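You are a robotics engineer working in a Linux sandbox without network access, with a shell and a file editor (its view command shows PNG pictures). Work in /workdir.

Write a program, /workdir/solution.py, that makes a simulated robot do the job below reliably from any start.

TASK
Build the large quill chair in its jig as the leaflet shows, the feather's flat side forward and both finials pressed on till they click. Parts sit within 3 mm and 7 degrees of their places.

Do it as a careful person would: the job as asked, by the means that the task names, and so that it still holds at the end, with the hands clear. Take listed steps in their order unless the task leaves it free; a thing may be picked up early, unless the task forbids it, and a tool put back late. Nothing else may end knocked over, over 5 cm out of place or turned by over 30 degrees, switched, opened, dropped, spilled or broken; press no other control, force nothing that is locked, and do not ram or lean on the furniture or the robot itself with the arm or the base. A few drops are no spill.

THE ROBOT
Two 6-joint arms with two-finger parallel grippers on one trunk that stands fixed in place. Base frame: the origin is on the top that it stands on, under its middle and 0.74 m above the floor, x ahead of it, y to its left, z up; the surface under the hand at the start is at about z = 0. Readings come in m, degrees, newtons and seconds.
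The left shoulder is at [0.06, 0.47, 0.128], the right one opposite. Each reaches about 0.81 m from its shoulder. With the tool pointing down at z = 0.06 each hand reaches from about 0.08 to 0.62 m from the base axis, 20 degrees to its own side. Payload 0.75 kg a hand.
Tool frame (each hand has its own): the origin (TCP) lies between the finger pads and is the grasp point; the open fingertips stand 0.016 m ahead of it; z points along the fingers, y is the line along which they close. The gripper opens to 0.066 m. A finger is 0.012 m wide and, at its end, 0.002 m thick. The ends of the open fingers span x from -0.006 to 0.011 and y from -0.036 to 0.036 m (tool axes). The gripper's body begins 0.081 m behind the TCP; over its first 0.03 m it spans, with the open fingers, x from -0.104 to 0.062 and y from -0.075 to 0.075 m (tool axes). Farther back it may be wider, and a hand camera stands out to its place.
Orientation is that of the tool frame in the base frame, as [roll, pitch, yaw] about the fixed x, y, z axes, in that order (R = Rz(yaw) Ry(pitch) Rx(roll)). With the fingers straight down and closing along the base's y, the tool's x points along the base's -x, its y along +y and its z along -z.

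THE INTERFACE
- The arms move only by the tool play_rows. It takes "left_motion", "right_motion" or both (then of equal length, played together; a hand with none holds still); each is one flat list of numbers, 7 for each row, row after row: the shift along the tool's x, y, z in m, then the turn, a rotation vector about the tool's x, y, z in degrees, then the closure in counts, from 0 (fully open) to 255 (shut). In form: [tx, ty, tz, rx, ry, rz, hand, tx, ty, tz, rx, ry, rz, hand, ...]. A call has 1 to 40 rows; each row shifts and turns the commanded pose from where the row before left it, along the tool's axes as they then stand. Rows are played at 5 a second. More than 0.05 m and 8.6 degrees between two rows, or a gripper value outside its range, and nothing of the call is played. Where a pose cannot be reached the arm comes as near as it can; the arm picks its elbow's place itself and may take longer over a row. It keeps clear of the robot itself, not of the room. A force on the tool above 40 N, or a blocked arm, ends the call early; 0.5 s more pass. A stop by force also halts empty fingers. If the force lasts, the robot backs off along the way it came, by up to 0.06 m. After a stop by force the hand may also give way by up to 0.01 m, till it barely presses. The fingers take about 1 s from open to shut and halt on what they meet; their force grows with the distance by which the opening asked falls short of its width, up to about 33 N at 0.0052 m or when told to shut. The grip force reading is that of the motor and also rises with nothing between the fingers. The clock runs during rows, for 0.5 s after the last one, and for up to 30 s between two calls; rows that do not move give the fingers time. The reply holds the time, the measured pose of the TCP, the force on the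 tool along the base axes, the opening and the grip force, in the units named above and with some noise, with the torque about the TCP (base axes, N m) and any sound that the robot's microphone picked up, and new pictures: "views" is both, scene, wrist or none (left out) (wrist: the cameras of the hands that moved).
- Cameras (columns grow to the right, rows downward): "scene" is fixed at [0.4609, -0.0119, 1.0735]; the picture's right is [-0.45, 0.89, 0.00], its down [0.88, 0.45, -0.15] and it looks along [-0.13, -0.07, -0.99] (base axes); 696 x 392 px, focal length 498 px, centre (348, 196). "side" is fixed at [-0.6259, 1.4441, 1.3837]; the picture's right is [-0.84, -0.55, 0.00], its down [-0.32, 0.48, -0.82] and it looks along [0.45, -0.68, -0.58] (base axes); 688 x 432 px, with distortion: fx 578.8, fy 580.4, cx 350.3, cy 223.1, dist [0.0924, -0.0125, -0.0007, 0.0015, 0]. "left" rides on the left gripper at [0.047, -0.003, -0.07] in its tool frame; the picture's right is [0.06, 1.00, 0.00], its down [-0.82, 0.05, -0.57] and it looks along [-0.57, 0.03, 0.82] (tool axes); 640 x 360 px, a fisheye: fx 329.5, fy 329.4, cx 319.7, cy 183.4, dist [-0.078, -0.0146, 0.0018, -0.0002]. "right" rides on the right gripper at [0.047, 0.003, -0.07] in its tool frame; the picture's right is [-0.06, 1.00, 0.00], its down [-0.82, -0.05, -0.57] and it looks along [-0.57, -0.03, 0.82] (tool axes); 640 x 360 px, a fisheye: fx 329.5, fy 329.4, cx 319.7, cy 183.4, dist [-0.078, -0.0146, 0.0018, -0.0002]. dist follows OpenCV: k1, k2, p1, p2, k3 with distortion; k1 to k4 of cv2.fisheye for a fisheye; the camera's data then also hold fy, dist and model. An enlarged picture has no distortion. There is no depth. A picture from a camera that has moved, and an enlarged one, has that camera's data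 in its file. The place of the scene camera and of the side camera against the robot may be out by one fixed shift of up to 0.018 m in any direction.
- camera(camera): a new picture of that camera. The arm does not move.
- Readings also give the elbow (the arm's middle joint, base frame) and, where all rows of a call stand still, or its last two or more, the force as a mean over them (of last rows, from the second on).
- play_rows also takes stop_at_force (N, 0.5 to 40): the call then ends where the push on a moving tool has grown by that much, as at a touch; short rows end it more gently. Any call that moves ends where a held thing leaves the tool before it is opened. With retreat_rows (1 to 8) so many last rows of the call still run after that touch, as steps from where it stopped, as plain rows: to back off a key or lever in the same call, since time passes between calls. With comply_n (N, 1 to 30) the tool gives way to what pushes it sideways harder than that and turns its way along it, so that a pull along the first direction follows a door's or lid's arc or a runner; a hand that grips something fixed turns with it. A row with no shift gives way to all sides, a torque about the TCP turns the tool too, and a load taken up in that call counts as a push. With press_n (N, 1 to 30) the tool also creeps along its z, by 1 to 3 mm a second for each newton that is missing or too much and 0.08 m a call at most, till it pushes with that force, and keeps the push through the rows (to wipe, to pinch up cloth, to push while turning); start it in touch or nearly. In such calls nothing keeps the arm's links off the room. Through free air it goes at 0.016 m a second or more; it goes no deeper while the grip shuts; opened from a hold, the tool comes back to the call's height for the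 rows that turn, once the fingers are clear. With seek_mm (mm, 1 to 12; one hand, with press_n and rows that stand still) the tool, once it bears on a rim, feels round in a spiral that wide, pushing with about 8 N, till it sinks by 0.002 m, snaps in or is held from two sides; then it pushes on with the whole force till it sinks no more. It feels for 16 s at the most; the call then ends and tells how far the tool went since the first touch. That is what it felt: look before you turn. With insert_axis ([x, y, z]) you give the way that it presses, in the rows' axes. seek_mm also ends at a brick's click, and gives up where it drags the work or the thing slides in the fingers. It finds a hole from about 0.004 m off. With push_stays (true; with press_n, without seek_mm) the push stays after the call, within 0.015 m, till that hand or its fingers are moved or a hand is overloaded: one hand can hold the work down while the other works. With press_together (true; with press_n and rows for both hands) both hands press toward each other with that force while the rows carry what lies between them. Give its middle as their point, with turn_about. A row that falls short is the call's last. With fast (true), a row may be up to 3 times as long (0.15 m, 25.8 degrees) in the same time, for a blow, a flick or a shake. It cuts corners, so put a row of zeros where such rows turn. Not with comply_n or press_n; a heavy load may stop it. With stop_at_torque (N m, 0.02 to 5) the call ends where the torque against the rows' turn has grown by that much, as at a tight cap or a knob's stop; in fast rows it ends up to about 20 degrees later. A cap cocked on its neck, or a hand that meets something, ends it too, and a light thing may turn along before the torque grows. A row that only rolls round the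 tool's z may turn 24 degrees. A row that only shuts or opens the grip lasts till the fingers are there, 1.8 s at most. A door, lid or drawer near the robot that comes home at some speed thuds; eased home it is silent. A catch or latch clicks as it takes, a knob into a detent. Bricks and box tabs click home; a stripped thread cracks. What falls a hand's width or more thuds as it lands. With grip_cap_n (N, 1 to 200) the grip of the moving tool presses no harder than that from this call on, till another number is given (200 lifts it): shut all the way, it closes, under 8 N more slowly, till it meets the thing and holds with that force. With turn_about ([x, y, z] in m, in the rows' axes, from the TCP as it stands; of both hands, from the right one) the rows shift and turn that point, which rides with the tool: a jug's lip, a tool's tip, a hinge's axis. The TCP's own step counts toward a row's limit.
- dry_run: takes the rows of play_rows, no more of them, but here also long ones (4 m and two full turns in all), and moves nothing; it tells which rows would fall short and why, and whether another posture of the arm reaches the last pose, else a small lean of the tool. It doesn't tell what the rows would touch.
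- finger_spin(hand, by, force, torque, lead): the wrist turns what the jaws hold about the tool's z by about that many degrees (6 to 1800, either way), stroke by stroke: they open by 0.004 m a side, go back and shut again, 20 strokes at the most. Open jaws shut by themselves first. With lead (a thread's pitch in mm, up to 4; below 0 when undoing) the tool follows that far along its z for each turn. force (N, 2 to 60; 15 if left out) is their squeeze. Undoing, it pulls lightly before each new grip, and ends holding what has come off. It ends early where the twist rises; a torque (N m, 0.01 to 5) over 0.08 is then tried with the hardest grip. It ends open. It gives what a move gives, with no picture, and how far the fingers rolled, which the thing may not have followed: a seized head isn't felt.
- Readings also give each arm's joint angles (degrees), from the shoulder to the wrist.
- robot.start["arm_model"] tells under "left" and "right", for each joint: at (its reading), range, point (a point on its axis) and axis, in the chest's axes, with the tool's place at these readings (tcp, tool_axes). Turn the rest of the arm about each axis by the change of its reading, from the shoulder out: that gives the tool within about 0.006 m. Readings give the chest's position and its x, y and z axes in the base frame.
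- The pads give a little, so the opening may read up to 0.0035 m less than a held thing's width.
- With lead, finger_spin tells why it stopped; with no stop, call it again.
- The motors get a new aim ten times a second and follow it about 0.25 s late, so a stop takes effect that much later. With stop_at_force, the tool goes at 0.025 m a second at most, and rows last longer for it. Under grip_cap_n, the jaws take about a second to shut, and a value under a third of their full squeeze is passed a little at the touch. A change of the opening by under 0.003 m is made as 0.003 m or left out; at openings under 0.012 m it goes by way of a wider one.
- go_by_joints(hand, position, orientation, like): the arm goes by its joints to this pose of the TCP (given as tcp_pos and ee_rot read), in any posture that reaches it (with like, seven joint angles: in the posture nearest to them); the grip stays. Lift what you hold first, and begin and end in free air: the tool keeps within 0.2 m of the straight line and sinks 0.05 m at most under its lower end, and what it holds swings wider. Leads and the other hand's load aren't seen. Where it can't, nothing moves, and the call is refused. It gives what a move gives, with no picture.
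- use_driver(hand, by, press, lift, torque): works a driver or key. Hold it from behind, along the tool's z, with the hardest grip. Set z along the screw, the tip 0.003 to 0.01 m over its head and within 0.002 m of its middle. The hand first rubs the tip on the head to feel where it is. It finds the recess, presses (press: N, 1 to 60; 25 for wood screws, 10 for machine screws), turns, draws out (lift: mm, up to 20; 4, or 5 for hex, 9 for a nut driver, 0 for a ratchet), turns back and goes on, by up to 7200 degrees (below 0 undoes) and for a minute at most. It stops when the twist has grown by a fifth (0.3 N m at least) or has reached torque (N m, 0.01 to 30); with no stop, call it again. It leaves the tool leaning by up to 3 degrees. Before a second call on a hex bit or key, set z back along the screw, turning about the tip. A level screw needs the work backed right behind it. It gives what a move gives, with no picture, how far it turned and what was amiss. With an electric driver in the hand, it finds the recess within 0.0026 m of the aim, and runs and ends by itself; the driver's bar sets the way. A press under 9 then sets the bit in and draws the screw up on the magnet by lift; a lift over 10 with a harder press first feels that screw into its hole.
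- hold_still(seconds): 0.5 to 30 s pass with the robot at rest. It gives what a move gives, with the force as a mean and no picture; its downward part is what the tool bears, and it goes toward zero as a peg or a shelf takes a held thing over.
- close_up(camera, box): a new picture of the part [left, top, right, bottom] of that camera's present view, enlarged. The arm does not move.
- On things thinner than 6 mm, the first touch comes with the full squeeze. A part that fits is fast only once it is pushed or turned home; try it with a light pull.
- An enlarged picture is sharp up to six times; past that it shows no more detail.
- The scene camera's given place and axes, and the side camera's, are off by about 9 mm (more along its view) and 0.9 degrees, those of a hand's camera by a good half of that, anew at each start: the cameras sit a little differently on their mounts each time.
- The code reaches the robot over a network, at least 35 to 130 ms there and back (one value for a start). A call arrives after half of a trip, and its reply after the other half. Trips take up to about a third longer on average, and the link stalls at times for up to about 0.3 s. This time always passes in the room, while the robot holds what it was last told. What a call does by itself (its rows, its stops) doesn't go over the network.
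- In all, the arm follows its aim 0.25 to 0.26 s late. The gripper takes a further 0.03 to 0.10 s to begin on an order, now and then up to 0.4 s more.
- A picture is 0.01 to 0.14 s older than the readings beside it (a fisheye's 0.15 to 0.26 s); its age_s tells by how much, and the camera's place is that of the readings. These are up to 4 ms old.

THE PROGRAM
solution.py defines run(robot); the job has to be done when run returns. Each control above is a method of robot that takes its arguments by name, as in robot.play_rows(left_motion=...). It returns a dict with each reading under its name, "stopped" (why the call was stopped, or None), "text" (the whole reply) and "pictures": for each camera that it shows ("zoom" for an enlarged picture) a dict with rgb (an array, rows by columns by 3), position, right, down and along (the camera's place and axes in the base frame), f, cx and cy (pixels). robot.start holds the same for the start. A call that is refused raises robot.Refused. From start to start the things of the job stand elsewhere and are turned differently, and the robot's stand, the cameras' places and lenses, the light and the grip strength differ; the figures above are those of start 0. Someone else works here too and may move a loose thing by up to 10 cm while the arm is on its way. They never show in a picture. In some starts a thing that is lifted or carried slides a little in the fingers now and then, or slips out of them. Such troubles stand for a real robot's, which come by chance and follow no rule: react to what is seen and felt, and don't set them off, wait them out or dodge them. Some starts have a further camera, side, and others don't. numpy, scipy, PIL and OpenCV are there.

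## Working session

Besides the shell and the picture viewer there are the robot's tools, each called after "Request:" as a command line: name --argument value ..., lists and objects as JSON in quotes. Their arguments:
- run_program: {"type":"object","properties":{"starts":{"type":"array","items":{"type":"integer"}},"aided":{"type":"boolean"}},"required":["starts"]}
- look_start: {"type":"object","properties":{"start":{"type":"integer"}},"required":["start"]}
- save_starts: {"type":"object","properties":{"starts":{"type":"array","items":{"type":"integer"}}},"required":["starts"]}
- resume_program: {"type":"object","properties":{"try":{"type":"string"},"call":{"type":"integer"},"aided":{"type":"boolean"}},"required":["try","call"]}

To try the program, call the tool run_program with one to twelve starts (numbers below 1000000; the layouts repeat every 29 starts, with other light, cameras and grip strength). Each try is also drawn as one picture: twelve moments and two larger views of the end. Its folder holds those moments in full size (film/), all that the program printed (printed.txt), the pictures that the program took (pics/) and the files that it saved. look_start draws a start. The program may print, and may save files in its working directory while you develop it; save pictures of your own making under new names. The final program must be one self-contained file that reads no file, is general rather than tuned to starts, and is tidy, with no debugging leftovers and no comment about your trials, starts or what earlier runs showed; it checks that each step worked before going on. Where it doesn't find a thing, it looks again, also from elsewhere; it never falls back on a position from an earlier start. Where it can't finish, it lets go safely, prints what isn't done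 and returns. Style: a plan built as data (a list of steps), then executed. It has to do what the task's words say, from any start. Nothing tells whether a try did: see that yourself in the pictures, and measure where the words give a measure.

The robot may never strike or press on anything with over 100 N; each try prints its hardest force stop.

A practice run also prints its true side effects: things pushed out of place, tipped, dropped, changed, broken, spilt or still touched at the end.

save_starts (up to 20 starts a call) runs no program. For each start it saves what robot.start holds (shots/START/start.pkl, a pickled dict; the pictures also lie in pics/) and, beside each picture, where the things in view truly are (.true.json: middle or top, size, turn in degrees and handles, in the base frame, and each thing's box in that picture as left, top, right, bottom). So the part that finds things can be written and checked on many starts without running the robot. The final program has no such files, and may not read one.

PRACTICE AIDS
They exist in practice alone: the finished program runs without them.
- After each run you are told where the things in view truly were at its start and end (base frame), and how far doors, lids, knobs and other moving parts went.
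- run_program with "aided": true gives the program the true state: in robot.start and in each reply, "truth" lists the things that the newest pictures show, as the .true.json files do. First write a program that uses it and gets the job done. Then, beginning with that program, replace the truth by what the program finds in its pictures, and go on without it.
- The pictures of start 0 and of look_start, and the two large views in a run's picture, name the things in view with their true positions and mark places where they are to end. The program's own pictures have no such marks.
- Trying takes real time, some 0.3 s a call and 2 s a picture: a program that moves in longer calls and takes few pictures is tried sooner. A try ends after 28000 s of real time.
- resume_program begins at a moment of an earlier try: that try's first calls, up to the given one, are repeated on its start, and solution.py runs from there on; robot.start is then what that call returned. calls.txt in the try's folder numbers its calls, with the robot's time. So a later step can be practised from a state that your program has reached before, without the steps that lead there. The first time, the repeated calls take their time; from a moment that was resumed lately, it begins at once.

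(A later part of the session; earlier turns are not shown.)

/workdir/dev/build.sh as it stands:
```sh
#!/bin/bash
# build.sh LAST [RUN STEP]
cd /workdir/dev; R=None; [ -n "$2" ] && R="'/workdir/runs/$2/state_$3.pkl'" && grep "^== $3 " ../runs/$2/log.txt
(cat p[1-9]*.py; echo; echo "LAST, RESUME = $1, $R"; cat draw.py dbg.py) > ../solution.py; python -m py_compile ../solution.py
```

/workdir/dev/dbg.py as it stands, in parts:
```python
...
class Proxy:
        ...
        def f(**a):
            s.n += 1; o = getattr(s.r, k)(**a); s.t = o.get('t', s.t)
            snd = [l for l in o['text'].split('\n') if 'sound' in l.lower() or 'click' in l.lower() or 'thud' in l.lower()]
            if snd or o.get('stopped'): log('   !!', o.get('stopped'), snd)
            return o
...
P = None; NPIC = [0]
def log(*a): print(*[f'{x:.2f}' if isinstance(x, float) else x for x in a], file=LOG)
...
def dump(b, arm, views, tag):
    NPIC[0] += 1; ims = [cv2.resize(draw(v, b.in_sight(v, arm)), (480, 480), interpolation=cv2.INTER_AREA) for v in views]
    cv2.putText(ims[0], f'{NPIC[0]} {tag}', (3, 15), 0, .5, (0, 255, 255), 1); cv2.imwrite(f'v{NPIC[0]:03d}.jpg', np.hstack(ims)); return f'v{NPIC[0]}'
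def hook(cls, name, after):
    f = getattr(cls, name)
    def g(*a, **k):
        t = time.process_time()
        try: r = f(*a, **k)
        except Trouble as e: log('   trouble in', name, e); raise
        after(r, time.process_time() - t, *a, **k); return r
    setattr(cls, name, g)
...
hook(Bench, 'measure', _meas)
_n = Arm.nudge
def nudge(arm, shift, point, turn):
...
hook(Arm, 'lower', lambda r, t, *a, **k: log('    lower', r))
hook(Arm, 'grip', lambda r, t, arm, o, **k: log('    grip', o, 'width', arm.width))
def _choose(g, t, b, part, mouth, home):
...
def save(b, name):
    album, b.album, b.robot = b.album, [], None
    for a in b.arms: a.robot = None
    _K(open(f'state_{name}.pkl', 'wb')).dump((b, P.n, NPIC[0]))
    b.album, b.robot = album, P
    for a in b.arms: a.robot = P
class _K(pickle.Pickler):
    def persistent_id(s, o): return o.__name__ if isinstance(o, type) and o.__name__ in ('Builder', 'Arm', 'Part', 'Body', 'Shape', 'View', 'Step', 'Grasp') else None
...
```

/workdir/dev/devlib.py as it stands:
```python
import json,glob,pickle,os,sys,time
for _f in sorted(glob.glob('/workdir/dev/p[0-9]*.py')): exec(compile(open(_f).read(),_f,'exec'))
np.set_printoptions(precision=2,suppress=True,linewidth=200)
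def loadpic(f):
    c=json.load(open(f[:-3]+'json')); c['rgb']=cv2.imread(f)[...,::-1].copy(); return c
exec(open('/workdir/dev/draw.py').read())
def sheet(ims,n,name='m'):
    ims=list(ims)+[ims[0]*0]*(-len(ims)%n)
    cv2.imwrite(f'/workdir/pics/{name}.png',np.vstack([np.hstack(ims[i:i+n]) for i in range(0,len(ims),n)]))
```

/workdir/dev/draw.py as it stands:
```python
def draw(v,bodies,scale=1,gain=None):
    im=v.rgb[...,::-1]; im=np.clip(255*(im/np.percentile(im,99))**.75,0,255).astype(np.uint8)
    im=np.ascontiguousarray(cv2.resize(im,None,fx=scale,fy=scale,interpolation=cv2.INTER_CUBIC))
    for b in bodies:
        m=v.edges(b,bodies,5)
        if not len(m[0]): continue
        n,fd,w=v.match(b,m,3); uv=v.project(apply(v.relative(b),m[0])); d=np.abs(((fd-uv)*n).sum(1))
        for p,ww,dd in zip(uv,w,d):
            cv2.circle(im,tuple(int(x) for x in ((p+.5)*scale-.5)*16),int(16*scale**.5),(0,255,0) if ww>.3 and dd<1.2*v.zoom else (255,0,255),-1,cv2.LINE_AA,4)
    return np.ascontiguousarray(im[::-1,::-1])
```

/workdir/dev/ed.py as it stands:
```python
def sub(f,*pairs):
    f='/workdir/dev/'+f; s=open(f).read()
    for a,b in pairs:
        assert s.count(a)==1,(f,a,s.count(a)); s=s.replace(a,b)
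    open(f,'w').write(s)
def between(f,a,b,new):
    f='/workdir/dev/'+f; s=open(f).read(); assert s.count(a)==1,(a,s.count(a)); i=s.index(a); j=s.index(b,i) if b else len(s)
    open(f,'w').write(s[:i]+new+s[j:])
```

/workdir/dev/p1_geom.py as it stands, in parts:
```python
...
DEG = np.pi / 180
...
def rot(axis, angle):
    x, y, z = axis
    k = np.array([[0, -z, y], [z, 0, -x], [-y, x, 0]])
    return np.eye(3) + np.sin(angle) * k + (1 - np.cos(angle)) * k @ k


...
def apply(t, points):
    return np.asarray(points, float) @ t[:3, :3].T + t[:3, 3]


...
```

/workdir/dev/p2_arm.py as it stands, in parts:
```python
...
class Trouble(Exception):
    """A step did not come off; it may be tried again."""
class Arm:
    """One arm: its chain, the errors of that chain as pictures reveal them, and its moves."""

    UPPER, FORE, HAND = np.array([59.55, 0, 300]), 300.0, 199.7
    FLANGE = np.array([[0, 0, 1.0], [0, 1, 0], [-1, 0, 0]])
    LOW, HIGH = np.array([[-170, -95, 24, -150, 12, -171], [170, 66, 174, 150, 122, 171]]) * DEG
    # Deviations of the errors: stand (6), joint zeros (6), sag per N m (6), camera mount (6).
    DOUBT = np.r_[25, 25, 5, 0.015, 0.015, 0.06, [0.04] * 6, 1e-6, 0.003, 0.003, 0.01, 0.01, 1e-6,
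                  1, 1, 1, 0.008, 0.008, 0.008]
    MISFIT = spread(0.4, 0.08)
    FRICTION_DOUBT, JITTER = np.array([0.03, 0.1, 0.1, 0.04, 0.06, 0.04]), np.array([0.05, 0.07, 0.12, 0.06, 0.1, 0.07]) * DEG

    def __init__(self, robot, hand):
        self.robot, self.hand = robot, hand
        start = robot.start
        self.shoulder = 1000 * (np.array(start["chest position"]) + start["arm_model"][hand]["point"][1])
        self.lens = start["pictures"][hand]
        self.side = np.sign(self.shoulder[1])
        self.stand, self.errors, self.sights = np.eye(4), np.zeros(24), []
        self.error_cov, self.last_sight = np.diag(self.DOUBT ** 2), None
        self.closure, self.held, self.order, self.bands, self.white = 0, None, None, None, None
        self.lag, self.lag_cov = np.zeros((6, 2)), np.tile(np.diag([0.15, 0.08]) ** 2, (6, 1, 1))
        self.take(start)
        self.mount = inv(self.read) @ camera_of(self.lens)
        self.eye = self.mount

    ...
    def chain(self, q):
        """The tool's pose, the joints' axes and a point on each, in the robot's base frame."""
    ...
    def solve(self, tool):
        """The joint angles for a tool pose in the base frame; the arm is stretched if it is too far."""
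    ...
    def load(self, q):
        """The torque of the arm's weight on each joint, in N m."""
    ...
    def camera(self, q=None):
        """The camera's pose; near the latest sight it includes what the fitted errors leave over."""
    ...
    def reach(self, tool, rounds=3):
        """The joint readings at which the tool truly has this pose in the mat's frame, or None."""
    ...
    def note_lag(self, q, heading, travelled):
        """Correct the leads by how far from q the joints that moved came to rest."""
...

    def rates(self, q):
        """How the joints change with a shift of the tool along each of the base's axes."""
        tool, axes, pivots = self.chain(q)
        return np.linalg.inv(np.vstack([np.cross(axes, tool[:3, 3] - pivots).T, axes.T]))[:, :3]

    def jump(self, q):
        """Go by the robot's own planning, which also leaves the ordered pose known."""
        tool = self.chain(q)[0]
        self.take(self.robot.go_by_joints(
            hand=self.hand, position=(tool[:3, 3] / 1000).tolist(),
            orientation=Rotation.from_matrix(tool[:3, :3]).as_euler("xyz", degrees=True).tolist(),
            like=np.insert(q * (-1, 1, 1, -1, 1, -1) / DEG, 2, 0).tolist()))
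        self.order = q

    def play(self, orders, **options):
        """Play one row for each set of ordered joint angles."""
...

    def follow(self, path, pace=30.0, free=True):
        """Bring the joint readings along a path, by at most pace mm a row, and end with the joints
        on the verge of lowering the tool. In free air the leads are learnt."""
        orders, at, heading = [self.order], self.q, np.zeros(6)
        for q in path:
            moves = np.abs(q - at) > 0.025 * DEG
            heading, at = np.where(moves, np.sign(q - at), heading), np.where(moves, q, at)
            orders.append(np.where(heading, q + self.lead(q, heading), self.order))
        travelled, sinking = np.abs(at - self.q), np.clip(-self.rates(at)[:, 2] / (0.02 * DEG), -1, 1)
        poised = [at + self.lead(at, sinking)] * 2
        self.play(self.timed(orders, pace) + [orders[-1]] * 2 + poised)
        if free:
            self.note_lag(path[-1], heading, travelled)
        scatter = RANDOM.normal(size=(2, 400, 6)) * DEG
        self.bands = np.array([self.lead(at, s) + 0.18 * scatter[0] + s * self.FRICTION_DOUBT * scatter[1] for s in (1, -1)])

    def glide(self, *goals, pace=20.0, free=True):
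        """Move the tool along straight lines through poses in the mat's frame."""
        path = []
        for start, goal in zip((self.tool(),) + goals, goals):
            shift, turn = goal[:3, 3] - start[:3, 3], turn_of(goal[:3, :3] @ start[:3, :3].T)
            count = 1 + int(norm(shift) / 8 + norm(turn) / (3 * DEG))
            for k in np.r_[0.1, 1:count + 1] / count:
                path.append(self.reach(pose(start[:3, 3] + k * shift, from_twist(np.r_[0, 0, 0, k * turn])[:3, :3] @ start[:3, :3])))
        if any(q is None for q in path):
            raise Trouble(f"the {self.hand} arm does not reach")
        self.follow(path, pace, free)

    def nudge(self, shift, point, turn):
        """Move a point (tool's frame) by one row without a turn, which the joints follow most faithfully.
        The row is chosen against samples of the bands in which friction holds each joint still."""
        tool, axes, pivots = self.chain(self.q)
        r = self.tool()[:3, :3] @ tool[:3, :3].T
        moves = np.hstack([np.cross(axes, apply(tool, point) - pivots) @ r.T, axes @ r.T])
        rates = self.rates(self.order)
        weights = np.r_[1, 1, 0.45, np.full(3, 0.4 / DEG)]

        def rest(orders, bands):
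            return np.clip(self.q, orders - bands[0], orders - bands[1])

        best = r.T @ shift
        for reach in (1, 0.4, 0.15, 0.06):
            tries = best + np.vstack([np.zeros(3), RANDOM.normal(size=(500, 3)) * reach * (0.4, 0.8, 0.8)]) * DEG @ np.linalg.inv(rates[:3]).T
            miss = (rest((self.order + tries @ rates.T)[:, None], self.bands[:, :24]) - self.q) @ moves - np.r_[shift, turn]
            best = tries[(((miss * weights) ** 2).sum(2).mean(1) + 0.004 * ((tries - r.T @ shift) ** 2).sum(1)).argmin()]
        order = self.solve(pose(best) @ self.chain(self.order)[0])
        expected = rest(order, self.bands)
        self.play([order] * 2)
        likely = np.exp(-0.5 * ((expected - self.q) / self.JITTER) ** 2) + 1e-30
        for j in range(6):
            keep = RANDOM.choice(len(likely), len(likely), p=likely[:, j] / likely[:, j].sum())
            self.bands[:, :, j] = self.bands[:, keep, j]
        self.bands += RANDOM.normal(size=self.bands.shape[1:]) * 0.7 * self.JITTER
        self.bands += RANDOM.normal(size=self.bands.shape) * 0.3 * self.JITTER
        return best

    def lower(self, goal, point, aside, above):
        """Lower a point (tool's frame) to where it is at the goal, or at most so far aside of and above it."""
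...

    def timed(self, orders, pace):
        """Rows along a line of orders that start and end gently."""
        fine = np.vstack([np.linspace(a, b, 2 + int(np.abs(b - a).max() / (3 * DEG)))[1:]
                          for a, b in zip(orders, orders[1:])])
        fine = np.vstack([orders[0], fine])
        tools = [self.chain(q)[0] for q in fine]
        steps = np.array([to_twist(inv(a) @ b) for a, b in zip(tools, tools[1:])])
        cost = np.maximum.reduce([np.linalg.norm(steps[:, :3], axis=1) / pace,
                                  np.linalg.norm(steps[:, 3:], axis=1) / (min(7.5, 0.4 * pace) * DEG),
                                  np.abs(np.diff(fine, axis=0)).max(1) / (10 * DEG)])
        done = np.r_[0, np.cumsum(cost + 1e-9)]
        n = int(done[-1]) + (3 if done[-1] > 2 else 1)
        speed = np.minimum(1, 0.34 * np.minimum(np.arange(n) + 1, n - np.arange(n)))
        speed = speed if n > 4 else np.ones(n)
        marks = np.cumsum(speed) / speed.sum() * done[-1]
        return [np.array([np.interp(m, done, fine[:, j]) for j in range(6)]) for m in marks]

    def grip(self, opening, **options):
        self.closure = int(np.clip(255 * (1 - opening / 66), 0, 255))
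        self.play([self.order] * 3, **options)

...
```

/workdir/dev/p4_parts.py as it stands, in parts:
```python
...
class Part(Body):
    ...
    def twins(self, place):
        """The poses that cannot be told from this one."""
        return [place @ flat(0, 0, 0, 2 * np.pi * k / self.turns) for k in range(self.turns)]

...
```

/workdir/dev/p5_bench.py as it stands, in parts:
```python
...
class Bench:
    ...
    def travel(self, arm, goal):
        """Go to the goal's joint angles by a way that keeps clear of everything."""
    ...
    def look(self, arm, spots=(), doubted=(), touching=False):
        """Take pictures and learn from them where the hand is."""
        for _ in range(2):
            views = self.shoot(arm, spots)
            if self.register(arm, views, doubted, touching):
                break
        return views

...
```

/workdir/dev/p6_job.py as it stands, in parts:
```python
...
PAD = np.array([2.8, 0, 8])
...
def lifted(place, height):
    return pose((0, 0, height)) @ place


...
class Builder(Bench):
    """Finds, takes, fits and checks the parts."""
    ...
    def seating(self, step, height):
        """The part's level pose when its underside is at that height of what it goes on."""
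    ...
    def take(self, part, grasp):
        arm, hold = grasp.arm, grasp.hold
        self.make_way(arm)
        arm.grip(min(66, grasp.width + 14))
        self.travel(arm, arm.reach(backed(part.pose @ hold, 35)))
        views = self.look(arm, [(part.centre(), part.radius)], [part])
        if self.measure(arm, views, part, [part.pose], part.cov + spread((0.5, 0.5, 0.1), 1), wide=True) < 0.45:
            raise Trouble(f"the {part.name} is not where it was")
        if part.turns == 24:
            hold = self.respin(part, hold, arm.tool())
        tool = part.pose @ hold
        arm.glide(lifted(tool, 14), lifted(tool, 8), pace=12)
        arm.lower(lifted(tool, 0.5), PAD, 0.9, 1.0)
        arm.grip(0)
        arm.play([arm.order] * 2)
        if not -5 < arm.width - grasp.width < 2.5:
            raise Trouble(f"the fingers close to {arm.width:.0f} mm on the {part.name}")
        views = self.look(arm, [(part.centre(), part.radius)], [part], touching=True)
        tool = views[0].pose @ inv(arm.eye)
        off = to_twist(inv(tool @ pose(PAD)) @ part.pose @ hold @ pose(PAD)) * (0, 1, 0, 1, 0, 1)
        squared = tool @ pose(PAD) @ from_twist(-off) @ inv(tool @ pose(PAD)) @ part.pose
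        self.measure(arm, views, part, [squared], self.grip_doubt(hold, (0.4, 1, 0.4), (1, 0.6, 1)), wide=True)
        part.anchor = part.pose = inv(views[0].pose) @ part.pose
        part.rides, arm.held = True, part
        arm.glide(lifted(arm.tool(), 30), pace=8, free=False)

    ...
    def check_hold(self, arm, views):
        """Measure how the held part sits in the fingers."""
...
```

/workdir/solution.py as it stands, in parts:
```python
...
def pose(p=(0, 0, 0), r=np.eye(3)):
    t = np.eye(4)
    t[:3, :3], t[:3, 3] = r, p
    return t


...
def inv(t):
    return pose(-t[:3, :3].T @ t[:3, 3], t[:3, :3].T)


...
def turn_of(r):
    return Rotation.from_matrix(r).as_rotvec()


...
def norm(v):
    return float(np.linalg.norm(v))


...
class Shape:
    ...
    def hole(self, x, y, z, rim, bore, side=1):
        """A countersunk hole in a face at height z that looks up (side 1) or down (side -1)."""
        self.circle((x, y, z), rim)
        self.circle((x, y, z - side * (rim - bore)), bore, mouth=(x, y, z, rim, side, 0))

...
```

```bash
cd /workdir/dev && cat exp8.py an9.py; grep choose ../runs/025*/log.txt ../runs/021*/log.txt | cut -c1-230; cat ../runs/025*/calls.txt | sed -n 38,48p | cut -c1-200
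```

```text
import pickle
def run(robot):
    arm=Arm(robot,'left'); out=[]; rng=np.random.default_rng(1)
    for q0 in (np.array([-64,47,46,3,61,-7.])*DEG, np.array([-40,10,100,25,42,-10.])*DEG):
        arm.jump(q0)
        for k in range(56):
            o=arm.order+rng.normal(size=6)*DEG*[.12,.4,.35,.2,.25,.2] if k%4 else q0+rng.uniform(-1,1,6)*DEG*[.5,1.5,1.2,.6,.7,.6]
            s=np.sign(o[1]-arm.q[1]-arm.lead(o,0)[1]); w=o-np.eye(6)[1]*s*.55*DEG
            arm.jump(o); out.append(('w',o,arm.q,{k:v for k,v in arm.reply.items() if k!='pictures'}))
            if k%2: arm.play([o]*6); out.append(('h',o,arm.q,{k:v for k,v in arm.reply.items() if k!='pictures'}))
    pickle.dump(out,open('steps.pkl','wb'))
    print(arm.jump(o),arm.reply['text'][-600:],[round(b[3]['t']-a[3]['t'],1) for a,b in zip(out,out[1:])][:12])
from devlib import *
from scipy.optimize import least_squares
D=pickle.load(open(sys.argv[1],'rb'))
class R: start=pickle.load(open('../shots/0/start.pkl','rb'))
a=Arm(R,'left')
O=np.array([d[1] for d in D])/DEG; Q=np.array([d[2] for d in D])/DEG; J=np.array([d[3]['left_joint angles'] for d in D])[:,[0,1,3,4,5,6]]*[-1,1,1,-1,1,-1]; print('q vs j',(Q-J).std(0)); Q=(Q+J)/2
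t=np.array([d[3]['t'] for d in D]); n=len(D)//2
im=np.full((1000,1500,3),255,'u1')
for h in (0,1):
    o,q,dt=O[h*n:(h+1)*n],Q[h*n:(h+1)*n],np.diff(t[h*n:(h+1)*n])
    for j in range(6):
        def pred(p):
            c,w,k=p; x=np.clip(q[:-1,j],o[1:,j]+c-w,o[1:,j]+c+w); return x+(o[1:,j]+c-x)*(1-np.exp(-k*dt))
        r=least_squares(lambda p:pred(p)-q[1:,j],[np.mean(q-o,0)[j],np.std(q-o,0)[j],.05],loss='soft_l1',f_scale=.1); print(h,j,r.x.round(3),'rms %.3f'%r.fun.std())
        for x,y,d in zip(o[1:,j]-q[:-1,j]+r.x[0],np.diff(q[:,j]),D[h*n+1:]):
            s=[150,50,60,120,110,120][j]; cv2.circle(im,(int(125+250*j+x*s*.8),int(250+500*h-y*s*1.6)),2,(255,0,0) if d[0]=='w' else (0,0,255),-1)
cv2.imwrite('../pics/m.png',im)
../runs/025_start1/log.txt: choose left [ 0.  0. 49.] head -135 lean 45 q [-23.  42.  68. -41.  90. 119.] -> head -60 lean 45 q [-68.  49.  53.  11.  34. -15.] short 0.00 0s
../runs/025_start1/log.txt: choose left [ 0.  0. 49.] head -15 lean 40 q [-51.  21. 102.  47.  32. -73.] -> head -75 lean 40 q [-69.  48.  53.  -5.  39.   8.] short 0.00 0s
../runs/025_start1/log.txt: choose left [ 0.  0. 49.] head -45 lean 30 q [-47.  27.  89.   3.  34.  -5.] -> head -60 lean 30 q [-64.  44.  56.   3.  50.  -6.] short 0.00 0s
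../runs/025_start1/log.txt: choose right [ 0.  0. 56.] head 45 lean 25 q [52. 41. 60. -4. 54.  8.] -> head 60 lean 25 q [ 56.   5. 116.   4.  33.  -7.] short 0.00 1s
../runs/021_start0/log.txt: choose left [ 0.  0. 49.] head -30 lean 25 q [-34.  11. 112.   5.  32. -10.] -> head -60 lean 25 q [-64.  49.  45.   3.  61.  -7.] short 0.00 0s
../runs/021_start0/log.txt: choose left [ 0.  0. 49.] head -45 lean 20 q [-37.  18. 100.  -3.  42.   8.] -> head -75 lean 20 q [-68.  48.  46.  -2.  66.   6.] short 0.00 0s
38 117.4 s play_rows
39 119.2 s play_rows
40 125.0 s play_rows
41 125.1 s close_up
42 125.2 s close_up
43 128.8 s play_rows
44 129.8 s play_rows
45 130.8 s play_rows
46 132.2 s play_rows
47 133.1 s play_rows
48 133.2 s close_up
```

```bash
cd /workdir/dev && cat > exp9.py <<'E'
import pickle
def run(robot):
    arm=Arm(robot,'left'); out=[]; rng=np.random.default_rng(1)
    A=np.array([.35,1.5,.8,.55,.6,.5])*DEG
    V={'p2n8':(2,8,1,1),'p2n14':(2,14,1,1),'p4n12':(4,12,1,1),'p2n8big':(2,8,1.5,1),'p2n8nosh':(2,8,1,0),'p4n12nosh':(4,12,1,0)}
    for pi,q0 in enumerate((np.array([-66,38,52,8,44,-7.])*DEG, np.array([-50,0,110,15,42,-10.])*DEG)):
        for name,(per,n,g,sh) in V.items():
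            arm.jump(q0); base=arm.order.copy()
            for k in range(14):
                tool,axes,piv=arm.chain(arm.q); foot=apply(tool,(0,0,50))
                moves=np.hstack([np.cross(axes,foot-piv),axes])
                want=np.r_[rng.normal(size=3)*2,0,0,0]*(k>0); dq=np.linalg.solve(moves.T,want); goal=arm.q+dq
                if not sh and k: dq[1]=0; goal=arm.q+dq
                base=base+dq; orders=[]
                for i in range(n):
                    a=(1-.62*i/(n-1))*g if g==1 else g-(g-.38)*i/(n-1)
                    w=(-1)**i*np.ones(6) if per==2 else np.sin(i*np.pi/2+np.array([0,0,1,1,0,1])*np.pi/2)
                    orders.append(base+a*A*w*[1,sh,1,1,1,1])
                arm.play(orders+[base])
                out.append((pi,name,k,(arm.q-goal)/DEG,(arm.q-goal)@moves,(arm.q-base)/DEG))
    pickle.dump(out,open('steps.pkl','wb'))
E
cat p1_geom.py p2_arm.py exp9.py > ../solution.py
cat > an11.py <<'E'
import pickle,sys,numpy as np,glob
np.set_printoptions(precision=2,suppress=True,linewidth=200)
D=pickle.load(open(glob.glob('/workdir/runs/'+sys.argv[1]+'*')[0]+'/steps.pkl','rb'))
for key in dict.fromkeys((d[0],d[1]) for d in D):
    L=[d for d in D if (d[0],d[1])==key and d[2]>0]; r=lambda i:np.sqrt((np.array([d[i] for d in L])**2).mean(0))
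    print(key,'joint',r(3),'foot',r(4)[:3],'c',np.mean([d[5] for d in L],0))
E
```

```text
(no output)
```

Request:
run_program --starts '[0]'

```text
start 0: the program crashed; ended at 37 s after 17 calls; force stops 0; side effects: none; picture: runs/029_start0/film.png
truly, at the start (base frame, m): swan quill leg middle [0.455, 0.22, 0.054], turned -90.0 degrees; swan quill leg middle [0.455, 0.172, 0.054], turned -90.0 degrees; swan quill leg middle [0.455, 0.124, 0.054], turned -90.0 degrees; swan quill leg middle [0.455, 0.076, 0.054], turned -90.0 degrees; quill stretcher frame middle [0.35, 0.085, 0.023], turned -90.0 degrees; maple seat frame middle [0.339, 0.265, 0.022], turned -117.0 degrees; long quill post middle [0.465, -0.236, 0.08], turned -90.0 degrees; long quill post middle [0.465, -0.348, 0.08], turned -90.0 degrees; maple back rail middle [0.38, -0.25, 0.023], turned -90.0 degrees; feather splat middle [0.465, -0.289, 0.055], turned -90.0 degrees; arched crest rail middle [0.33, -0.25, 0.028], turned -90.0 degrees; drop-in seat pad middle [0.46, -0.448, 0.019], turned 165.0 degrees; brass finial middle [0.341, -0.378, 0.017], turned -106.0 degrees; brass finial middle [0.332, -0.466, 0.017], turned 129.0 degrees; weighted chair jig middle [0.325, -0.08, 0.023], turned -90.0 degrees; chair job board middle [0.36, -0.08, 0.014], turned -90.0 degrees
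truly, at the end (base frame, m): swan quill leg middle [0.455, 0.22, 0.054], turned -90.0 degrees; swan quill leg middle [0.455, 0.172, 0.054], turned -90.0 degrees; swan quill leg middle [0.455, 0.124, 0.054], turned -90.0 degrees; swan quill leg middle [0.455, 0.076, 0.054], turned -90.0 degrees; quill stretcher frame middle [0.35, 0.085, 0.023], turned -90.0 degrees; maple seat frame middle [0.339, 0.265, 0.022], turned -117.0 degrees; long quill post middle [0.465, -0.236, 0.08], turned -90.0 degrees; long quill post middle [0.465, -0.348, 0.08], turned -90.0 degrees; maple back rail middle [0.38, -0.25, 0.023], turned -90.0 degrees; feather splat middle [0.465, -0.289, 0.055], turned -90.0 degrees; arched crest rail middle [0.33, -0.25, 0.028], turned -90.0 degrees; drop-in seat pad middle [0.46, -0.448, 0.019], turned 165.0 degrees; brass finial middle [0.341, -0.378, 0.017], turned -106.0 degrees; brass finial middle [0.332, -0.466, 0.017], turned 129.0 degrees; weighted chair jig middle [0.325, -0.08, 0.023], turned -90.0 degrees; chair job board middle [0.36, -0.08, 0.014], turned -90.0 degrees
Traceback (most recent call last):
  File "solution.py", line 504, in run
    arm.play(orders+[base])
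    ~~~~~~~~^^^^^^^^^^^^^^^
  File "solution.py", line 380, in play
    self.take(self.robot.play_rows(**{self.hand + "_motion": rows}, **options))
              ~~~~~~~~~~~~~~~~~~~~^^^^^^^^^^^^^^^^^^^^^^^^^^^^^^^^^^^^^^^^^^^^
Refused: row 2 steps farther than a row can; nothing moved
```

```bash
cd /workdir/dev && sed -i 's/w=(-1)\*\*i\*np.ones(6)/w=(-1)**i*np.array([1,1,-1,1,1,1])/' exp9.py && cat p1_geom.py p2_arm.py exp9.py > ../solution.py
```

```text
(no output)
```

Request:
run_program --starts '[0]'

```text
start 0: the program ran to its end; ended at 499 s after 180 calls; force stops 0; side effects: none; picture: runs/030_start0/film.png
truly, at the start (base frame, m): swan quill leg middle [0.455, 0.22, 0.054], turned -90.0 degrees; swan quill leg middle [0.455, 0.172, 0.054], turned -90.0 degrees; swan quill leg middle [0.455, 0.124, 0.054], turned -90.0 degrees; swan quill leg middle [0.455, 0.076, 0.054], turned -90.0 degrees; quill stretcher frame middle [0.35, 0.085, 0.023], turned -90.0 degrees; maple seat frame middle [0.339, 0.265, 0.022], turned -117.0 degrees; long quill post middle [0.465, -0.236, 0.08], turned -90.0 degrees; long quill post middle [0.465, -0.348, 0.08], turned -90.0 degrees; maple back rail middle [0.38, -0.25, 0.023], turned -90.0 degrees; feather splat middle [0.465, -0.289, 0.055], turned -90.0 degrees; arched crest rail middle [0.33, -0.25, 0.028], turned -90.0 degrees; drop-in seat pad middle [0.46, -0.448, 0.019], turned 165.0 degrees; brass finial middle [0.341, -0.378, 0.017], turned -106.0 degrees; brass finial middle [0.332, -0.466, 0.017], turned 129.0 degrees; weighted chair jig middle [0.325, -0.08, 0.023], turned -90.0 degrees; chair job board middle [0.36, -0.08, 0.014], turned -90.0 degrees
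truly, at the end (base frame, m): swan quill leg middle [0.455, 0.22, 0.054], turned -90.0 degrees; swan quill leg middle [0.455, 0.172, 0.054], turned -90.0 degrees; swan quill leg middle [0.455, 0.124, 0.054], turned -90.0 degrees; swan quill leg middle [0.455, 0.076, 0.054], turned -90.0 degrees; quill stretcher frame middle [0.35, 0.085, 0.023], turned -90.0 degrees; maple seat frame middle [0.339, 0.265, 0.022], turned -117.0 degrees; long quill post middle [0.465, -0.236, 0.08], turned -90.0 degrees; long quill post middle [0.465, -0.348, 0.08], turned -90.0 degrees; maple back rail middle [0.38, -0.25, 0.023], turned -90.0 degrees; feather splat middle [0.465, -0.289, 0.055], turned -90.0 degrees; arched crest rail middle [0.33, -0.25, 0.028], turned -90.0 degrees; drop-in seat pad middle [0.46, -0.448, 0.019], turned 165.0 degrees; brass finial middle [0.341, -0.378, 0.017], turned -106.0 degrees; brass finial middle [0.332, -0.466, 0.017], turned 129.0 degrees; weighted chair jig middle [0.325, -0.08, 0.023], turned -90.0 degrees; chair job board middle [0.36, -0.08, 0.014], turned -90.0 degrees
```

```bash
cd /workdir/dev && python an11.py 030
```

```text
(0, 'p2n8') joint [0.06 0.24 0.36 0.41 0.28 0.47] foot [1.42 1.09 3.3 ] c [-0.03  1.34  0.85  0.02 -0.18 -0.08]
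(0, 'p2n14') joint [0.11 0.22 0.29 0.18 0.3  0.25] foot [1.45 0.79 3.06] c [-0.01  1.33  0.86 -0.02  0.05 -0.11]
(0, 'p4n12') joint [0.07 0.19 0.35 0.21 0.24 0.28] foot [0.65 1.06 3.37] c [ 0.06  1.2   0.94 -0.09 -0.14 -0.01]
(0, 'p2n8big') joint [0.1  0.23 0.54 0.31 0.22 0.39] foot [1.47 1.55 4.53] c [ 0.02  1.55  0.58 -0.02  0.05 -0.05]
(0, 'p2n8nosh') joint [0.08 0.09 0.47 0.36 0.31 0.45] foot [1.18 0.9  2.83] c [-0.03  1.25  0.8   0.08  0.04 -0.18]
(0, 'p4n12nosh') joint [0.07 0.07 0.44 0.25 0.38 0.35] foot [0.94 1.27 2.61] c [-0.06  1.03  0.7   0.08 -0.08 -0.23]
(1, 'p2n8') joint [0.1  0.2  0.14 0.17 0.18 0.34] foot [0.68 1.12 1.16] c [-0.18  0.8   0.56  0.15  0.08 -0.35]
(1, 'p2n14') joint [0.14 0.1  0.12 0.34 0.15 0.5 ] foot [1.22 0.97 0.79] c [-0.13  0.84  0.44  0.02  0.12 -0.2 ]
(1, 'p4n12') joint [0.13 0.12 0.16 0.25 0.15 0.26] foot [0.83 1.47 1.1 ] c [ 0.05  0.84  0.45 -0.06 -0.    0.03]
(1, 'p2n8big') joint [0.14 0.08 0.12 0.33 0.17 0.51] foot [0.7  0.83 0.72] c [-0.01  0.95  0.38 -0.    0.03 -0.2 ]
(1, 'p2n8nosh') joint [0.08 0.04 0.17 0.26 0.18 0.39] foot [0.73 0.96 1.12] c [-0.02  1.11  0.51  0.08 -0.01 -0.2 ]
(1, 'p4n12nosh') joint [0.07 0.03 0.11 0.18 0.21 0.2 ] foot [0.79 0.91 0.82] c [-0.14  0.79  0.31  0.    0.24 -0.18]
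```

```bash
cd /workdir/dev && cp -r . ../dev_bak1 && cat > e.py <<'E'
from ed import *
sub('p2_arm.py',
('''    FRICTION_DOUBT, JITTER = np.array([0.03, 0.1, 0.1, 0.04, 0.06, 0.04]), np.array([0.05, 0.07, 0.12, 0.06, 0.1, 0.07]) * DEG
''','''    # How far each joint wiggles beyond its friction in a fine move, and in which phase.
    WIGGLE, PHASE = np.array([0.15, 0.15, 0.15, 0.45, 0.6, 0.2]) * DEG, np.array([0, 1, 3, 0, 1, 2]) * np.pi / 2
'''),
('self.closure, self.held, self.order, self.bands, self.white = 0, None, None, None, None','self.closure, self.held, self.order, self.white = 0, None, None, None\n        self.slack, self.shakes = np.zeros(6), 0'),
('''            orientation=Rotation.from_matrix(tool[:3, :3]).as_euler("xyz", degrees=True).tolist(),
            like=np.insert(q * (-1, 1, 1, -1, 1, -1) / DEG, 2, 0).tolist()))''','''            orientation=Rotation.from_matrix(tool[:3, :3]).as_euler("xyz", degrees=True).tolist()))'''))
between('p2_arm.py','    def rates(self','    def jump(','')
between('p2_arm.py','    def follow(self','    def glide(','''    def follow(self, path, pace=30.0, free=True):
        """Bring the joint readings along a path, by at most pace mm a row. In free air the leads are learnt."""
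        orders, at, heading = [self.order], self.q, np.zeros(6)
        for q in path:
            moves = np.abs(q - at) > 0.025 * DEG
            heading, at = np.where(moves, np.sign(q - at), heading), np.where(moves, q, at)
            orders.append(np.where(heading, q + self.lead(q, heading), self.order))
        travelled = np.abs(at - self.q)
        self.play(self.timed(orders, pace) + [orders[-1]] * 2 + [at + self.lead(at, 0)])
        if free:
            self.note_lag(path[-1], heading, travelled)
        if travelled.max() > 8 * DEG:
            self.slack, self.shakes = np.zeros(6), 0

''')
between('p2_arm.py','    def nudge(self','    def timed(','''    def shake(self, goal, pace=1.5, free=True):
        """Make a fine move with a wiggle that dies away: it frees the joints of their friction and lets a
        peg find its hole. In free air, what the joints fall short by is made up for from then on."""
        q = self.reach(goal)
        if q is None:
            raise Trouble(f"the {self.hand} arm does not reach")
        count = max(5, int(norm(goal[:3, 3] - self.tool()[:3, 3]) / pace))
        lead, size = self.lead(q, 0) + self.slack, self.lead(q, 1) - self.lead(q, 0) + self.WIGGLE
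        orders = []
        for k in range(count + 6):
            wiggle = size * np.sin(k * np.pi / 2 + self.PHASE) * min(1, (count + 12 - k) / 12)
            orders.append(self.q + (q - self.q) * min(1, (k + 1) / count) + lead + wiggle)
        self.play(orders + [q + lead])
        if free:
            self.shakes += 1
            self.slack += np.clip(q - self.q, -DEG, DEG) * max(0.4, 1 / (self.shakes + 0.3))

    def settle(self, goal, point, aside, above, floor=-np.inf):
        """Bring a point (tool's frame) to where it is at the goal, within so much aside and above or below;
        at the floor's height it would touch something."""
        for _ in range(5):
            miss = apply(self.tool(), point) - apply(goal, point)
            if norm(miss[:2]) < aside and abs(miss[2]) < above:
                return True
            slack = self.slack.copy()
            self.shake(goal, 2.5)
            if apply(self.tool(), point)[2] < floor:
                self.slack = (slack + self.slack) / 2
        return False

''')
E
python e.py; cat > exp10.py <<'E'
def fit_in(self, step, part, grasp):
    arm = grasp.arm
    def tool_at(height, above=0.0):
        return lifted(part.twins(self.seating(step, height))[grasp.twin], above) @ inv(arm.eye @ part.pose)
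    def spots():
        return [(self.seating(step, step.mouth)[:3, 3], 18 + np.abs(step.own).max())]
    def miss(cam=None):
        return ((arm.camera() if cam is None else cam) @ part.pose)[:3, 3] - self.seating(step, step.mouth)[:3, 3]
    self.travel(arm, arm.reach(tool_at(step.mouth, 20)))
    self.check_hold(arm, self.look(arm, spots()))
    for trial in range(18):
        amp = [(.15,.15,.15,.45,.6,.2),(.15,.15,.15,.2,.25,.2),(.25,.15,.15,.6,.9,.2)][trial % 3]; arm.WIGGLE = np.array(amp) * DEG
        arm.shake(tool_at(step.mouth, 13), 2.5); m0 = miss()
        self.check_hold(arm, self.look(arm, spots()))
        foot = (arm.eye @ part.pose)[:3, 3]; n = P.n
        arm.settle(tool_at(step.mouth, 7), foot, 1.3, 3); m1 = miss(); n = P.n - n
        arm.shake(tool_at(step.mouth, -7), 1.0, False); m2 = miss()
        views = self.look(arm, [], touching=True); self.check_hold(arm, views)
        log('TEST', trial % 3, m0, n, m1, m2, 'true', miss(views[0].pose), 'Fz', arm.reply['left_wrist_force'][2], self.jig.pose[:2, 3], (arm.slack / DEG).round(2).tolist())
        arm.glide(lifted(arm.tool(), 20 - miss()[2]), pace=8, free=False)
    raise SystemExit
Builder.fit_in = fit_in
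E
python - <<'E'
from ed import *
between('dbg.py','_n = Arm.nudge',"hook(Arm, 'grip'",'''_n = Arm.shake
def shake(arm, goal, *a, **k):
    p = (arm.eye @ arm.held.pose)[:3, 3] if arm.held else PAD; f = lambda: apply(arm.tool(), p) - apply(goal, p)
    b = f(); _n(arm, goal, *a, **k)
    log('    shake', b, '->', f(), 'turn', turn_of(arm.tool()[:3, :3] @ goal[:3, :3].T) / DEG, 'Fz', arm.reply[arm.hand + '_wrist_force'][2])
Arm.shake = shake
''')
sub('dbg.py',("for a in b.arms: a.robot = P\n            for step","for a in b.arms: a.robot = P; a.__dict__.setdefault('slack', np.zeros(6)); a.__dict__.setdefault('shakes', 0)\n            for step"))
sub('p6_job.py',('''        arm.glide(lifted(tool, 14), lifted(tool, 8), pace=12)
        arm.lower(lifted(tool, 0.5), PAD, 0.9, 1.0)
''','''        arm.glide(lifted(tool, 10), pace=12)
        arm.shake(lifted(tool, 5))
        arm.settle(lifted(tool, 0.5), PAD, 1.2, 1.5)
'''))
E
./build.sh 3 025_start1 0; cat exp10.py >> ../solution.py
```

```text
== 0 rear right leg call 37 t 84 cpu 56
```

Request:
resume_program --try "025_start1" --call 37

```text
start 1: the program ran to its end; ended at 372 s after 128 calls; force stops 0; side effects: qc leg0 is still touched; picture: runs/031_start1/film.png
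truly, at the start (base frame, m): swan quill leg middle [0.455, 0.17, 0.054], turned -90.0 degrees; swan quill leg middle [0.455, 0.122, 0.054], turned -90.0 degrees; swan quill leg middle [0.455, 0.074, 0.054], turned -90.0 degrees; swan quill leg middle [0.455, 0.026, 0.054], turned -90.0 degrees; quill stretcher frame middle [0.35, 0.035, 0.023], turned -90.0 degrees; maple seat frame middle [0.28, 0.208, 0.021], turned -110.0 degrees; long quill post middle [0.465, -0.286, 0.08], turned -90.0 degrees; long quill post middle [0.465, -0.398, 0.08], turned -90.0 degrees; maple back rail middle [0.38, -0.3, 0.023], turned -90.0 degrees; feather splat middle [0.465, -0.339, 0.055], turned -90.0 degrees; arched crest rail middle [0.508, -0.279, 0.02], turned 96.0 degrees; drop-in seat pad middle [0.313, -0.437, 0.019], turned -131.0 degrees; brass finial middle [0.373, -0.528, 0.017], turned 74.0 degrees; brass finial middle [0.43, -0.447, 0.017], turned -21.0 degrees; weighted chair jig middle [0.325, -0.13, 0.023], turned -90.0 degrees; chair job board middle [0.36, -0.13, 0.014], turned -90.0 degrees
truly, at the end (base frame, m): swan quill leg middle [0.353, -0.164, 0.079], turned -8.0 degrees; swan quill leg middle [0.455, 0.122, 0.054], turned -90.0 degrees; swan quill leg middle [0.455, 0.074, 0.054], turned -90.0 degrees; swan quill leg middle [0.455, 0.026, 0.054], turned -90.0 degrees; quill stretcher frame middle [0.35, 0.035, 0.023], turned -90.0 degrees; maple seat frame middle [0.28, 0.208, 0.021], turned -110.0 degrees; long quill post middle [0.465, -0.286, 0.08], turned -90.0 degrees; long quill post middle [0.465, -0.398, 0.08], turned -90.0 degrees; maple back rail middle [0.38, -0.3, 0.023], turned -90.0 degrees; feather splat middle [0.465, -0.339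, 0.055], turned -90.0 degrees; arched crest rail middle [0.508, -0.279, 0.02], turned 96.0 degrees; drop-in seat pad middle [0.313, -0.437, 0.019], turned -131.0 degrees; brass finial middle [0.372, -0.527, 0.017], turned 134.0 degrees; brass finial middle [0.43, -0.447, 0.017], turned -21.0 degrees; weighted chair jig middle [0.325, -0.13, 0.023], turned -90.0 degrees; chair job board middle [0.36, -0.13, 0.014], turned -90.0 degrees
11, in fit_in
    arm.glide(lifted(arm.tool(), 20 - miss()[2]), pace=8, free=False)
    ~~~~~~~~~^^^^^^^^^^^^^^^^^^^^^^^^^^^^^^^^^^^^^^^^^^^^^^^^^^^^^^^^
  File "solution.py", line 405, in glide
    raise Trouble(f"the {self.hand} arm does not reach")
<run_path>.Trouble: the left arm does not reach
```

```bash
cd /workdir/dev; grep -E "TEST|Error|trouble|end call" ../runs/031*/log.txt | cut -c1-200; grep shake ../runs/031*/log.txt | head -12
```

```text
TEST 0 [ 0.7  1.1 15.5] 1 [1.1 0.1 4.8] [-1.  -0.  -9.1] true [ 0.1  0.7 -9.6] Fz -3.60 [-35.1  -0. ] [-0.13, 0.18, -0.16, 0.09, 0.01, 0.01]
TEST 1 [ 0.1 -1.3 11.7] 1 [0.8 0.6 8.1] [-0.  -0.4 -1.9] true [-0.2  1.1 -1.9] Fz 2.30 [-35.1   0. ] [-0.17, 0.08, -0.0, 0.24, -0.02, -0.21]
TEST 2 [-1.5  0.2  8.7] 2 [ 0.9 -0.4  9.2] [ 0.2 -0.9 -1.2] true [ 0.5  0.2 -1.3] Fz 2.70 [-35.   -0.1] [-0.12, -0.08, 0.34, 0.28, -0.25, -0.23]
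TEST 0 [-2.6  1.7  4.5] 1 [-0.7  0.6  4.9] [-0.7 -1.8  0.2] true [ 0.6 -0.4 -0.8] Fz 0.60 [-35.   -0.1] [-0.05, -0.23, -0.03, 0.19, -0.09, -0.14]
TEST 1 [ 0.4 -0.3 13.4] 3 [-0.9 -0.2  5.4] [-0.4 -0.2 -1.2] true [-0.4  1.4 -1.3] Fz 1.90 [-35.   -0.2] [-0.07, -0.24, 0.21, 0.24, -0.05, -0.26]
TEST 2 [ 0.  -0.7 12.4] 1 [0.4 0.4 9.6] [ 1.9 -0.9  0.9] true [ 2.7 -1.6  1.1] Fz 2.20 [-34.9  -0.2] [-0.09, -0.18, 0.23, 0.38, -0.04, -0.44]
TEST 0 [ 1.6 -0.1 14.1] 4 [ 0.8 -1.   6.9] [ 0.7 -3.1  0.4] true [ 1.7 -3.6  0.5] Fz 2.70 [-34.9  -0.3] [-0.2, -0.26, 0.46, 0.26, -0.14, -0.34]
TEST 1 [-0.5  0.3 10. ] 1 [ 1.  -0.2  9.1] [-0.1 -2.1  0.7] true [ 0.7 -2.4  0.5] Fz 1.20 [-34.8  -0.3] [-0.24, -0.3, 0.46, 0.43, -0.11, -0.42]
TEST 2 [-0.7  0.1 11. ] 1 [-0.   0.2  8. ] [-0.7 -2.3  0.5] true [ 0.4 -3.   0.5] Fz 1.50 [-34.7  -0.4] [-0.26, -0.31, 0.45, 0.81, -0.13, -0.83]
TEST 0 [-0.6 -1.7 13.7] 1 [-0.9 -0.2  8.5] [ 1.5 -2.   0.3] true [ 2.5 -2.8  0.5] Fz 1.60 [-34.8  -0.4] [-0.18, -0.28, 0.51, 0.66, -0.11, -0.67]
TEST 1 [ 0.  -0.2 12.8] 1 [-0.8 -0.1  9.1] [ 1.6 -1.9  0.4] true [ 2.7 -2.5  0.5] Fz 1.70 [-34.7  -0.4] [-0.16, -0.27, 0.71, 1.05, -0.39, -1.07]
TEST 2 [ 3.1  1.3 12.9] 1 [-0.4  0.7  5.3] [-0.8  0.8 -6.9] true [ 1.  -0.3 -8.3] Fz -1.30 [-34.9  -0.2] [-0.25, -0.24, 0.47, 0.75, -0.15, -0.93]
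TEST 0 [ 0.7 -0.7 15.3] 3 [-0.4  0.8  5.6] [ 0.3 -2.2  0.3] true [ 0.1 -0.7 -0.3] Fz 2.70 [-34.9  -0.3] [-0.24, -0.2, 0.45, 0.68, -0.19, -0.91]
TEST 1 [ 0.1 -0.7 10.5] 0 [-0.7 -0.3  9.8] [-0.3 -1.4  0.6] true [ 0.7 -1.8  0.5] Fz 0.70 [-34.8  -0.3] [-0.26, -0.34, 0.51, 0.82, -0.12, -1.02]
TEST 2 [-0.3 -1.1 13.2] 1 [-0.2  0.7  7.4] [ 0.  -1.5  0.2] true [-0.  -0.9 -0.2] Fz 0.70 [-34.8  -0.3] [-0.26, -0.3, 0.47, 0.97, -0.02, -1.24]
end call 165 t 372.10 cpu 29.43
    shake [0.5 1.2 3.6] -> [1.  0.3 0. ] turn [ 0.1 -0.3  0.1] Fz -0.70
    shake [1.  0.3 4.5] -> [-1.2 -0.7 -0.3] turn [-0.2  0.  -0.2] Fz -0.40
    shake [-1.2 -0.7 -0.3] -> [-0.2  0.5  0.7] turn [ 0.   0.2 -0.1] Fz -2.50
    shake [-3.   0.8 10.6] -> [0.7 1.1 2.5] turn [-0.1  0.1  0.2] Fz -2.10
    shake [1.6 0.1 8.4] -> [ 1.1  0.1 -2.2] turn [-0. -0.  0.] Fz -2.60
    shake [ 1.1  0.1 11.8] -> [-1.  -0.  -2.1] turn [ 0.2  0.2 -0.1] Fz -3.60
    shake [-1.7 -1.   8.7] -> [ 0.1 -1.3 -1.3] turn [-0.1  0.1 -0.1] Fz 0.70
    shake [-0.1 -0.2  4.4] -> [0.8 0.6 1.1] turn [ 0.1 -0.1 -0.1] Fz 1.70
    shake [ 0.8  0.6 15.1] -> [-0.  -0.4  5.1] turn [-0.2  0.1  0.2] Fz 2.30
    shake [-2.   1.9  6.3] -> [-1.5  0.2 -4.3] turn [ 0.4  0.1 -0.1] Fz -3.50
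    shake [-1.7 -0.   1.7] -> [-0.1 -1.6  2.1] turn [-0.4 -0.1  0.1] Fz 1.00
    shake [-0.1 -1.6  2.1] -> [ 0.9 -0.4  2.2] turn [0.1 0.  0. ] Fz -0.40
```

```bash
cd /workdir/dev && cat > an12.py <<'E'
from devlib import *
class R: start=pickle.load(open('../shots/0/start.pkl','rb'))
a=Arm(R,'left')
for f in sys.argv[1:]:
  D=pickle.load(open(glob.glob('../runs/'+f+'*/steps.pkl')[0],'rb')); n=len(D)//2
  for L in (D[:n],D[n:]):
    T=[];E=[]
    for _,o,q,r in L:
        tool,ax,pv=a.chain(q); J=np.hstack([np.cross(ax,tool[:3,3]-pv)/1000,ax]); T.append(J@np.r_[r['left_wrist_force'],r['left_moment']]); E.append(q-o)
    T=np.array(T);E=np.array(E)
    print(f,'K',np.array([np.polyfit(E[:,j],T[:,j],1)[0] for j in range(6)]),'corr',np.array([np.corrcoef(E[:,j],T[:,j])[0,1] for j in range(6)]),'sdT',T.std(0),'sdE',E.std(0)/DEG)
E
ls ../runs/*/steps.pkl; python an12.py 028 027 023
```

```text
../runs/016_start0/steps.pkl
../runs/018_start0/steps.pkl
../runs/019_start0/steps.pkl
../runs/020_start0/steps.pkl
../runs/022_start0/steps.pkl
../runs/023_start0/steps.pkl
../runs/027_start0/steps.pkl
../runs/028_start0/steps.pkl
../runs/030_start0/steps.pkl
028 K [ 79.13  35.35 212.52  13.02 124.42  -3.84] corr [ 0.45  0.25  0.37  0.37  0.22 -0.21] sdT [0.39 1.66 2.88 0.11 2.34 0.05] sdE [0.13 0.67 0.29 0.18 0.24 0.16]
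028 K [ 66.98 129.59 236.41   0.42  15.63   3.15] corr [0.36 0.8  0.75 0.01 0.07 0.22] sdT [0.46 1.39 1.66 0.19 0.87 0.07] sdE [0.14 0.49 0.3  0.25 0.21 0.28]
027 K [ 77.87  39.32 259.27   9.12 199.61  -0.62] corr [ 0.45  0.26  0.35  0.28  0.32 -0.04] sdT [0.34 1.76 3.07 0.11 2.42 0.05] sdE [0.11 0.66 0.23 0.19 0.22 0.17]
027 K [ 24.48 119.39 262.47  15.3    0.99   1.08] corr [0.14 0.79 0.73 0.27 0.   0.06] sdT [0.43 1.37 1.79 0.2  0.87 0.06] sdE [0.14 0.52 0.29 0.21 0.24 0.22]
023 K [ 51.03  68.43 -88.28   3.72 143.65   0.74] corr [ 0.29  0.42 -0.18  0.09  0.34  0.07] sdT [0.41 1.84 2.87 0.12 2.19 0.03] sdE [0.13 0.64 0.34 0.16 0.29 0.16]
023 K [ 72.31 127.82 213.17  10.12 -27.72   2.77] corr [ 0.3   0.82  0.61  0.22 -0.11  0.18] sdT [0.46 1.57 1.72 0.16 0.88 0.06] sdE [0.11 0.58 0.28 0.21 0.2  0.23]
```

```bash
cd /workdir/dev && cat > exp11.py <<'E'
import pickle
def run(robot):
    arm=Arm(robot,'left'); out=[]; rng=np.random.default_rng(1)
    A=np.array([.35,1.1,.65,.5,.6,.4])*DEG
    def go(o,n=8):
        a=arm.order.copy(); arm.play([a+(o-a)*min(1,(i+1)/3)+A*(1-.5*i/n)*np.sin(i*np.pi/2+arm.PHASE) for i in range(n)]+[o]); arm.play([o]*4)
        return o,arm.q,np.r_[arm.reply['left_wrist_force'],arm.reply['left_moment']]
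    for (x,y,h,lean) in ((230,20,-65,35),(225,170,-20,10)):
        T=lambda d:arm.solve(pointing((x+d[0],y+d[1],d[2]),h*DEG,lean*DEG))
        arm.jump(T((0,0,100))); arm.grip(0); arm.follow([T((0,0,60))])
        for z in (60,55,50,45,40,35,30,25,20,15,10,5,0,-5): out.append((x+y,z,*go(T((0,0,z)))))
        for k in range(16): d=np.r_[rng.uniform(-10,10,2),rng.uniform(-15,5)]; out.append((x+y,d[2],*go(T(d))))
        arm.follow([T((0,0,100))])
    pickle.dump(out,open('steps.pkl','wb'))
def pointing(point, heading=0.0, lean=0.0):
    return pose(point, rot(Z, heading) @ rot(Y, -lean) @ np.diag([-1.0, 1, -1]))
E
cat p1_geom.py p2_arm.py exp11.py > ../solution.py
cat > an13.py <<'E'
from devlib import *
from scipy.optimize import least_squares
class R: start=pickle.load(open('../shots/0/start.pkl','rb'))
a=Arm(R,'left'); D=pickle.load(open(glob.glob('../runs/'+sys.argv[1]+'*/steps.pkl')[0],'rb')); S=[]
for L in (D[:30],D[30:]):
    c=np.mean([d[3]-d[2] for d in L[:3]],0)
    for k,(_,z,o,q,F) in enumerate(L):
        tool,ax,pv=a.chain(q); tip=apply(tool,(3,0,16)); e=q-o-c
        if k<14: print(z,tip.round(1),(e/DEG),F[:3])
        if k>9: S.append((np.cross(ax,tip-pv)/1000,e,F[:3]))
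def res(p):
    out=[]
    for J,e,F in S:
        M=J/np.exp(p)[:,None]; w=1/(np.array([.1,.25,.2,.2,.2,.3])*DEG)
        A=np.vstack([M*w[:,None],np.eye(3)/2.5]); b=np.r_[e*w,F/2.5]; out.append(A@np.linalg.lstsq(A,b,rcond=None)[0]-b)
    return np.r_[np.concatenate(out),(p-p0)*.7]
p0=np.log([43,265,227,10,37,10.]); r=least_squares(res,p0); print(np.exp(r.x),r.fun[:-6].reshape(-1,9).std(0),np.sqrt(np.diag(np.linalg.inv(r.jac.T@r.jac))))
E
```

```text
(no output)
```

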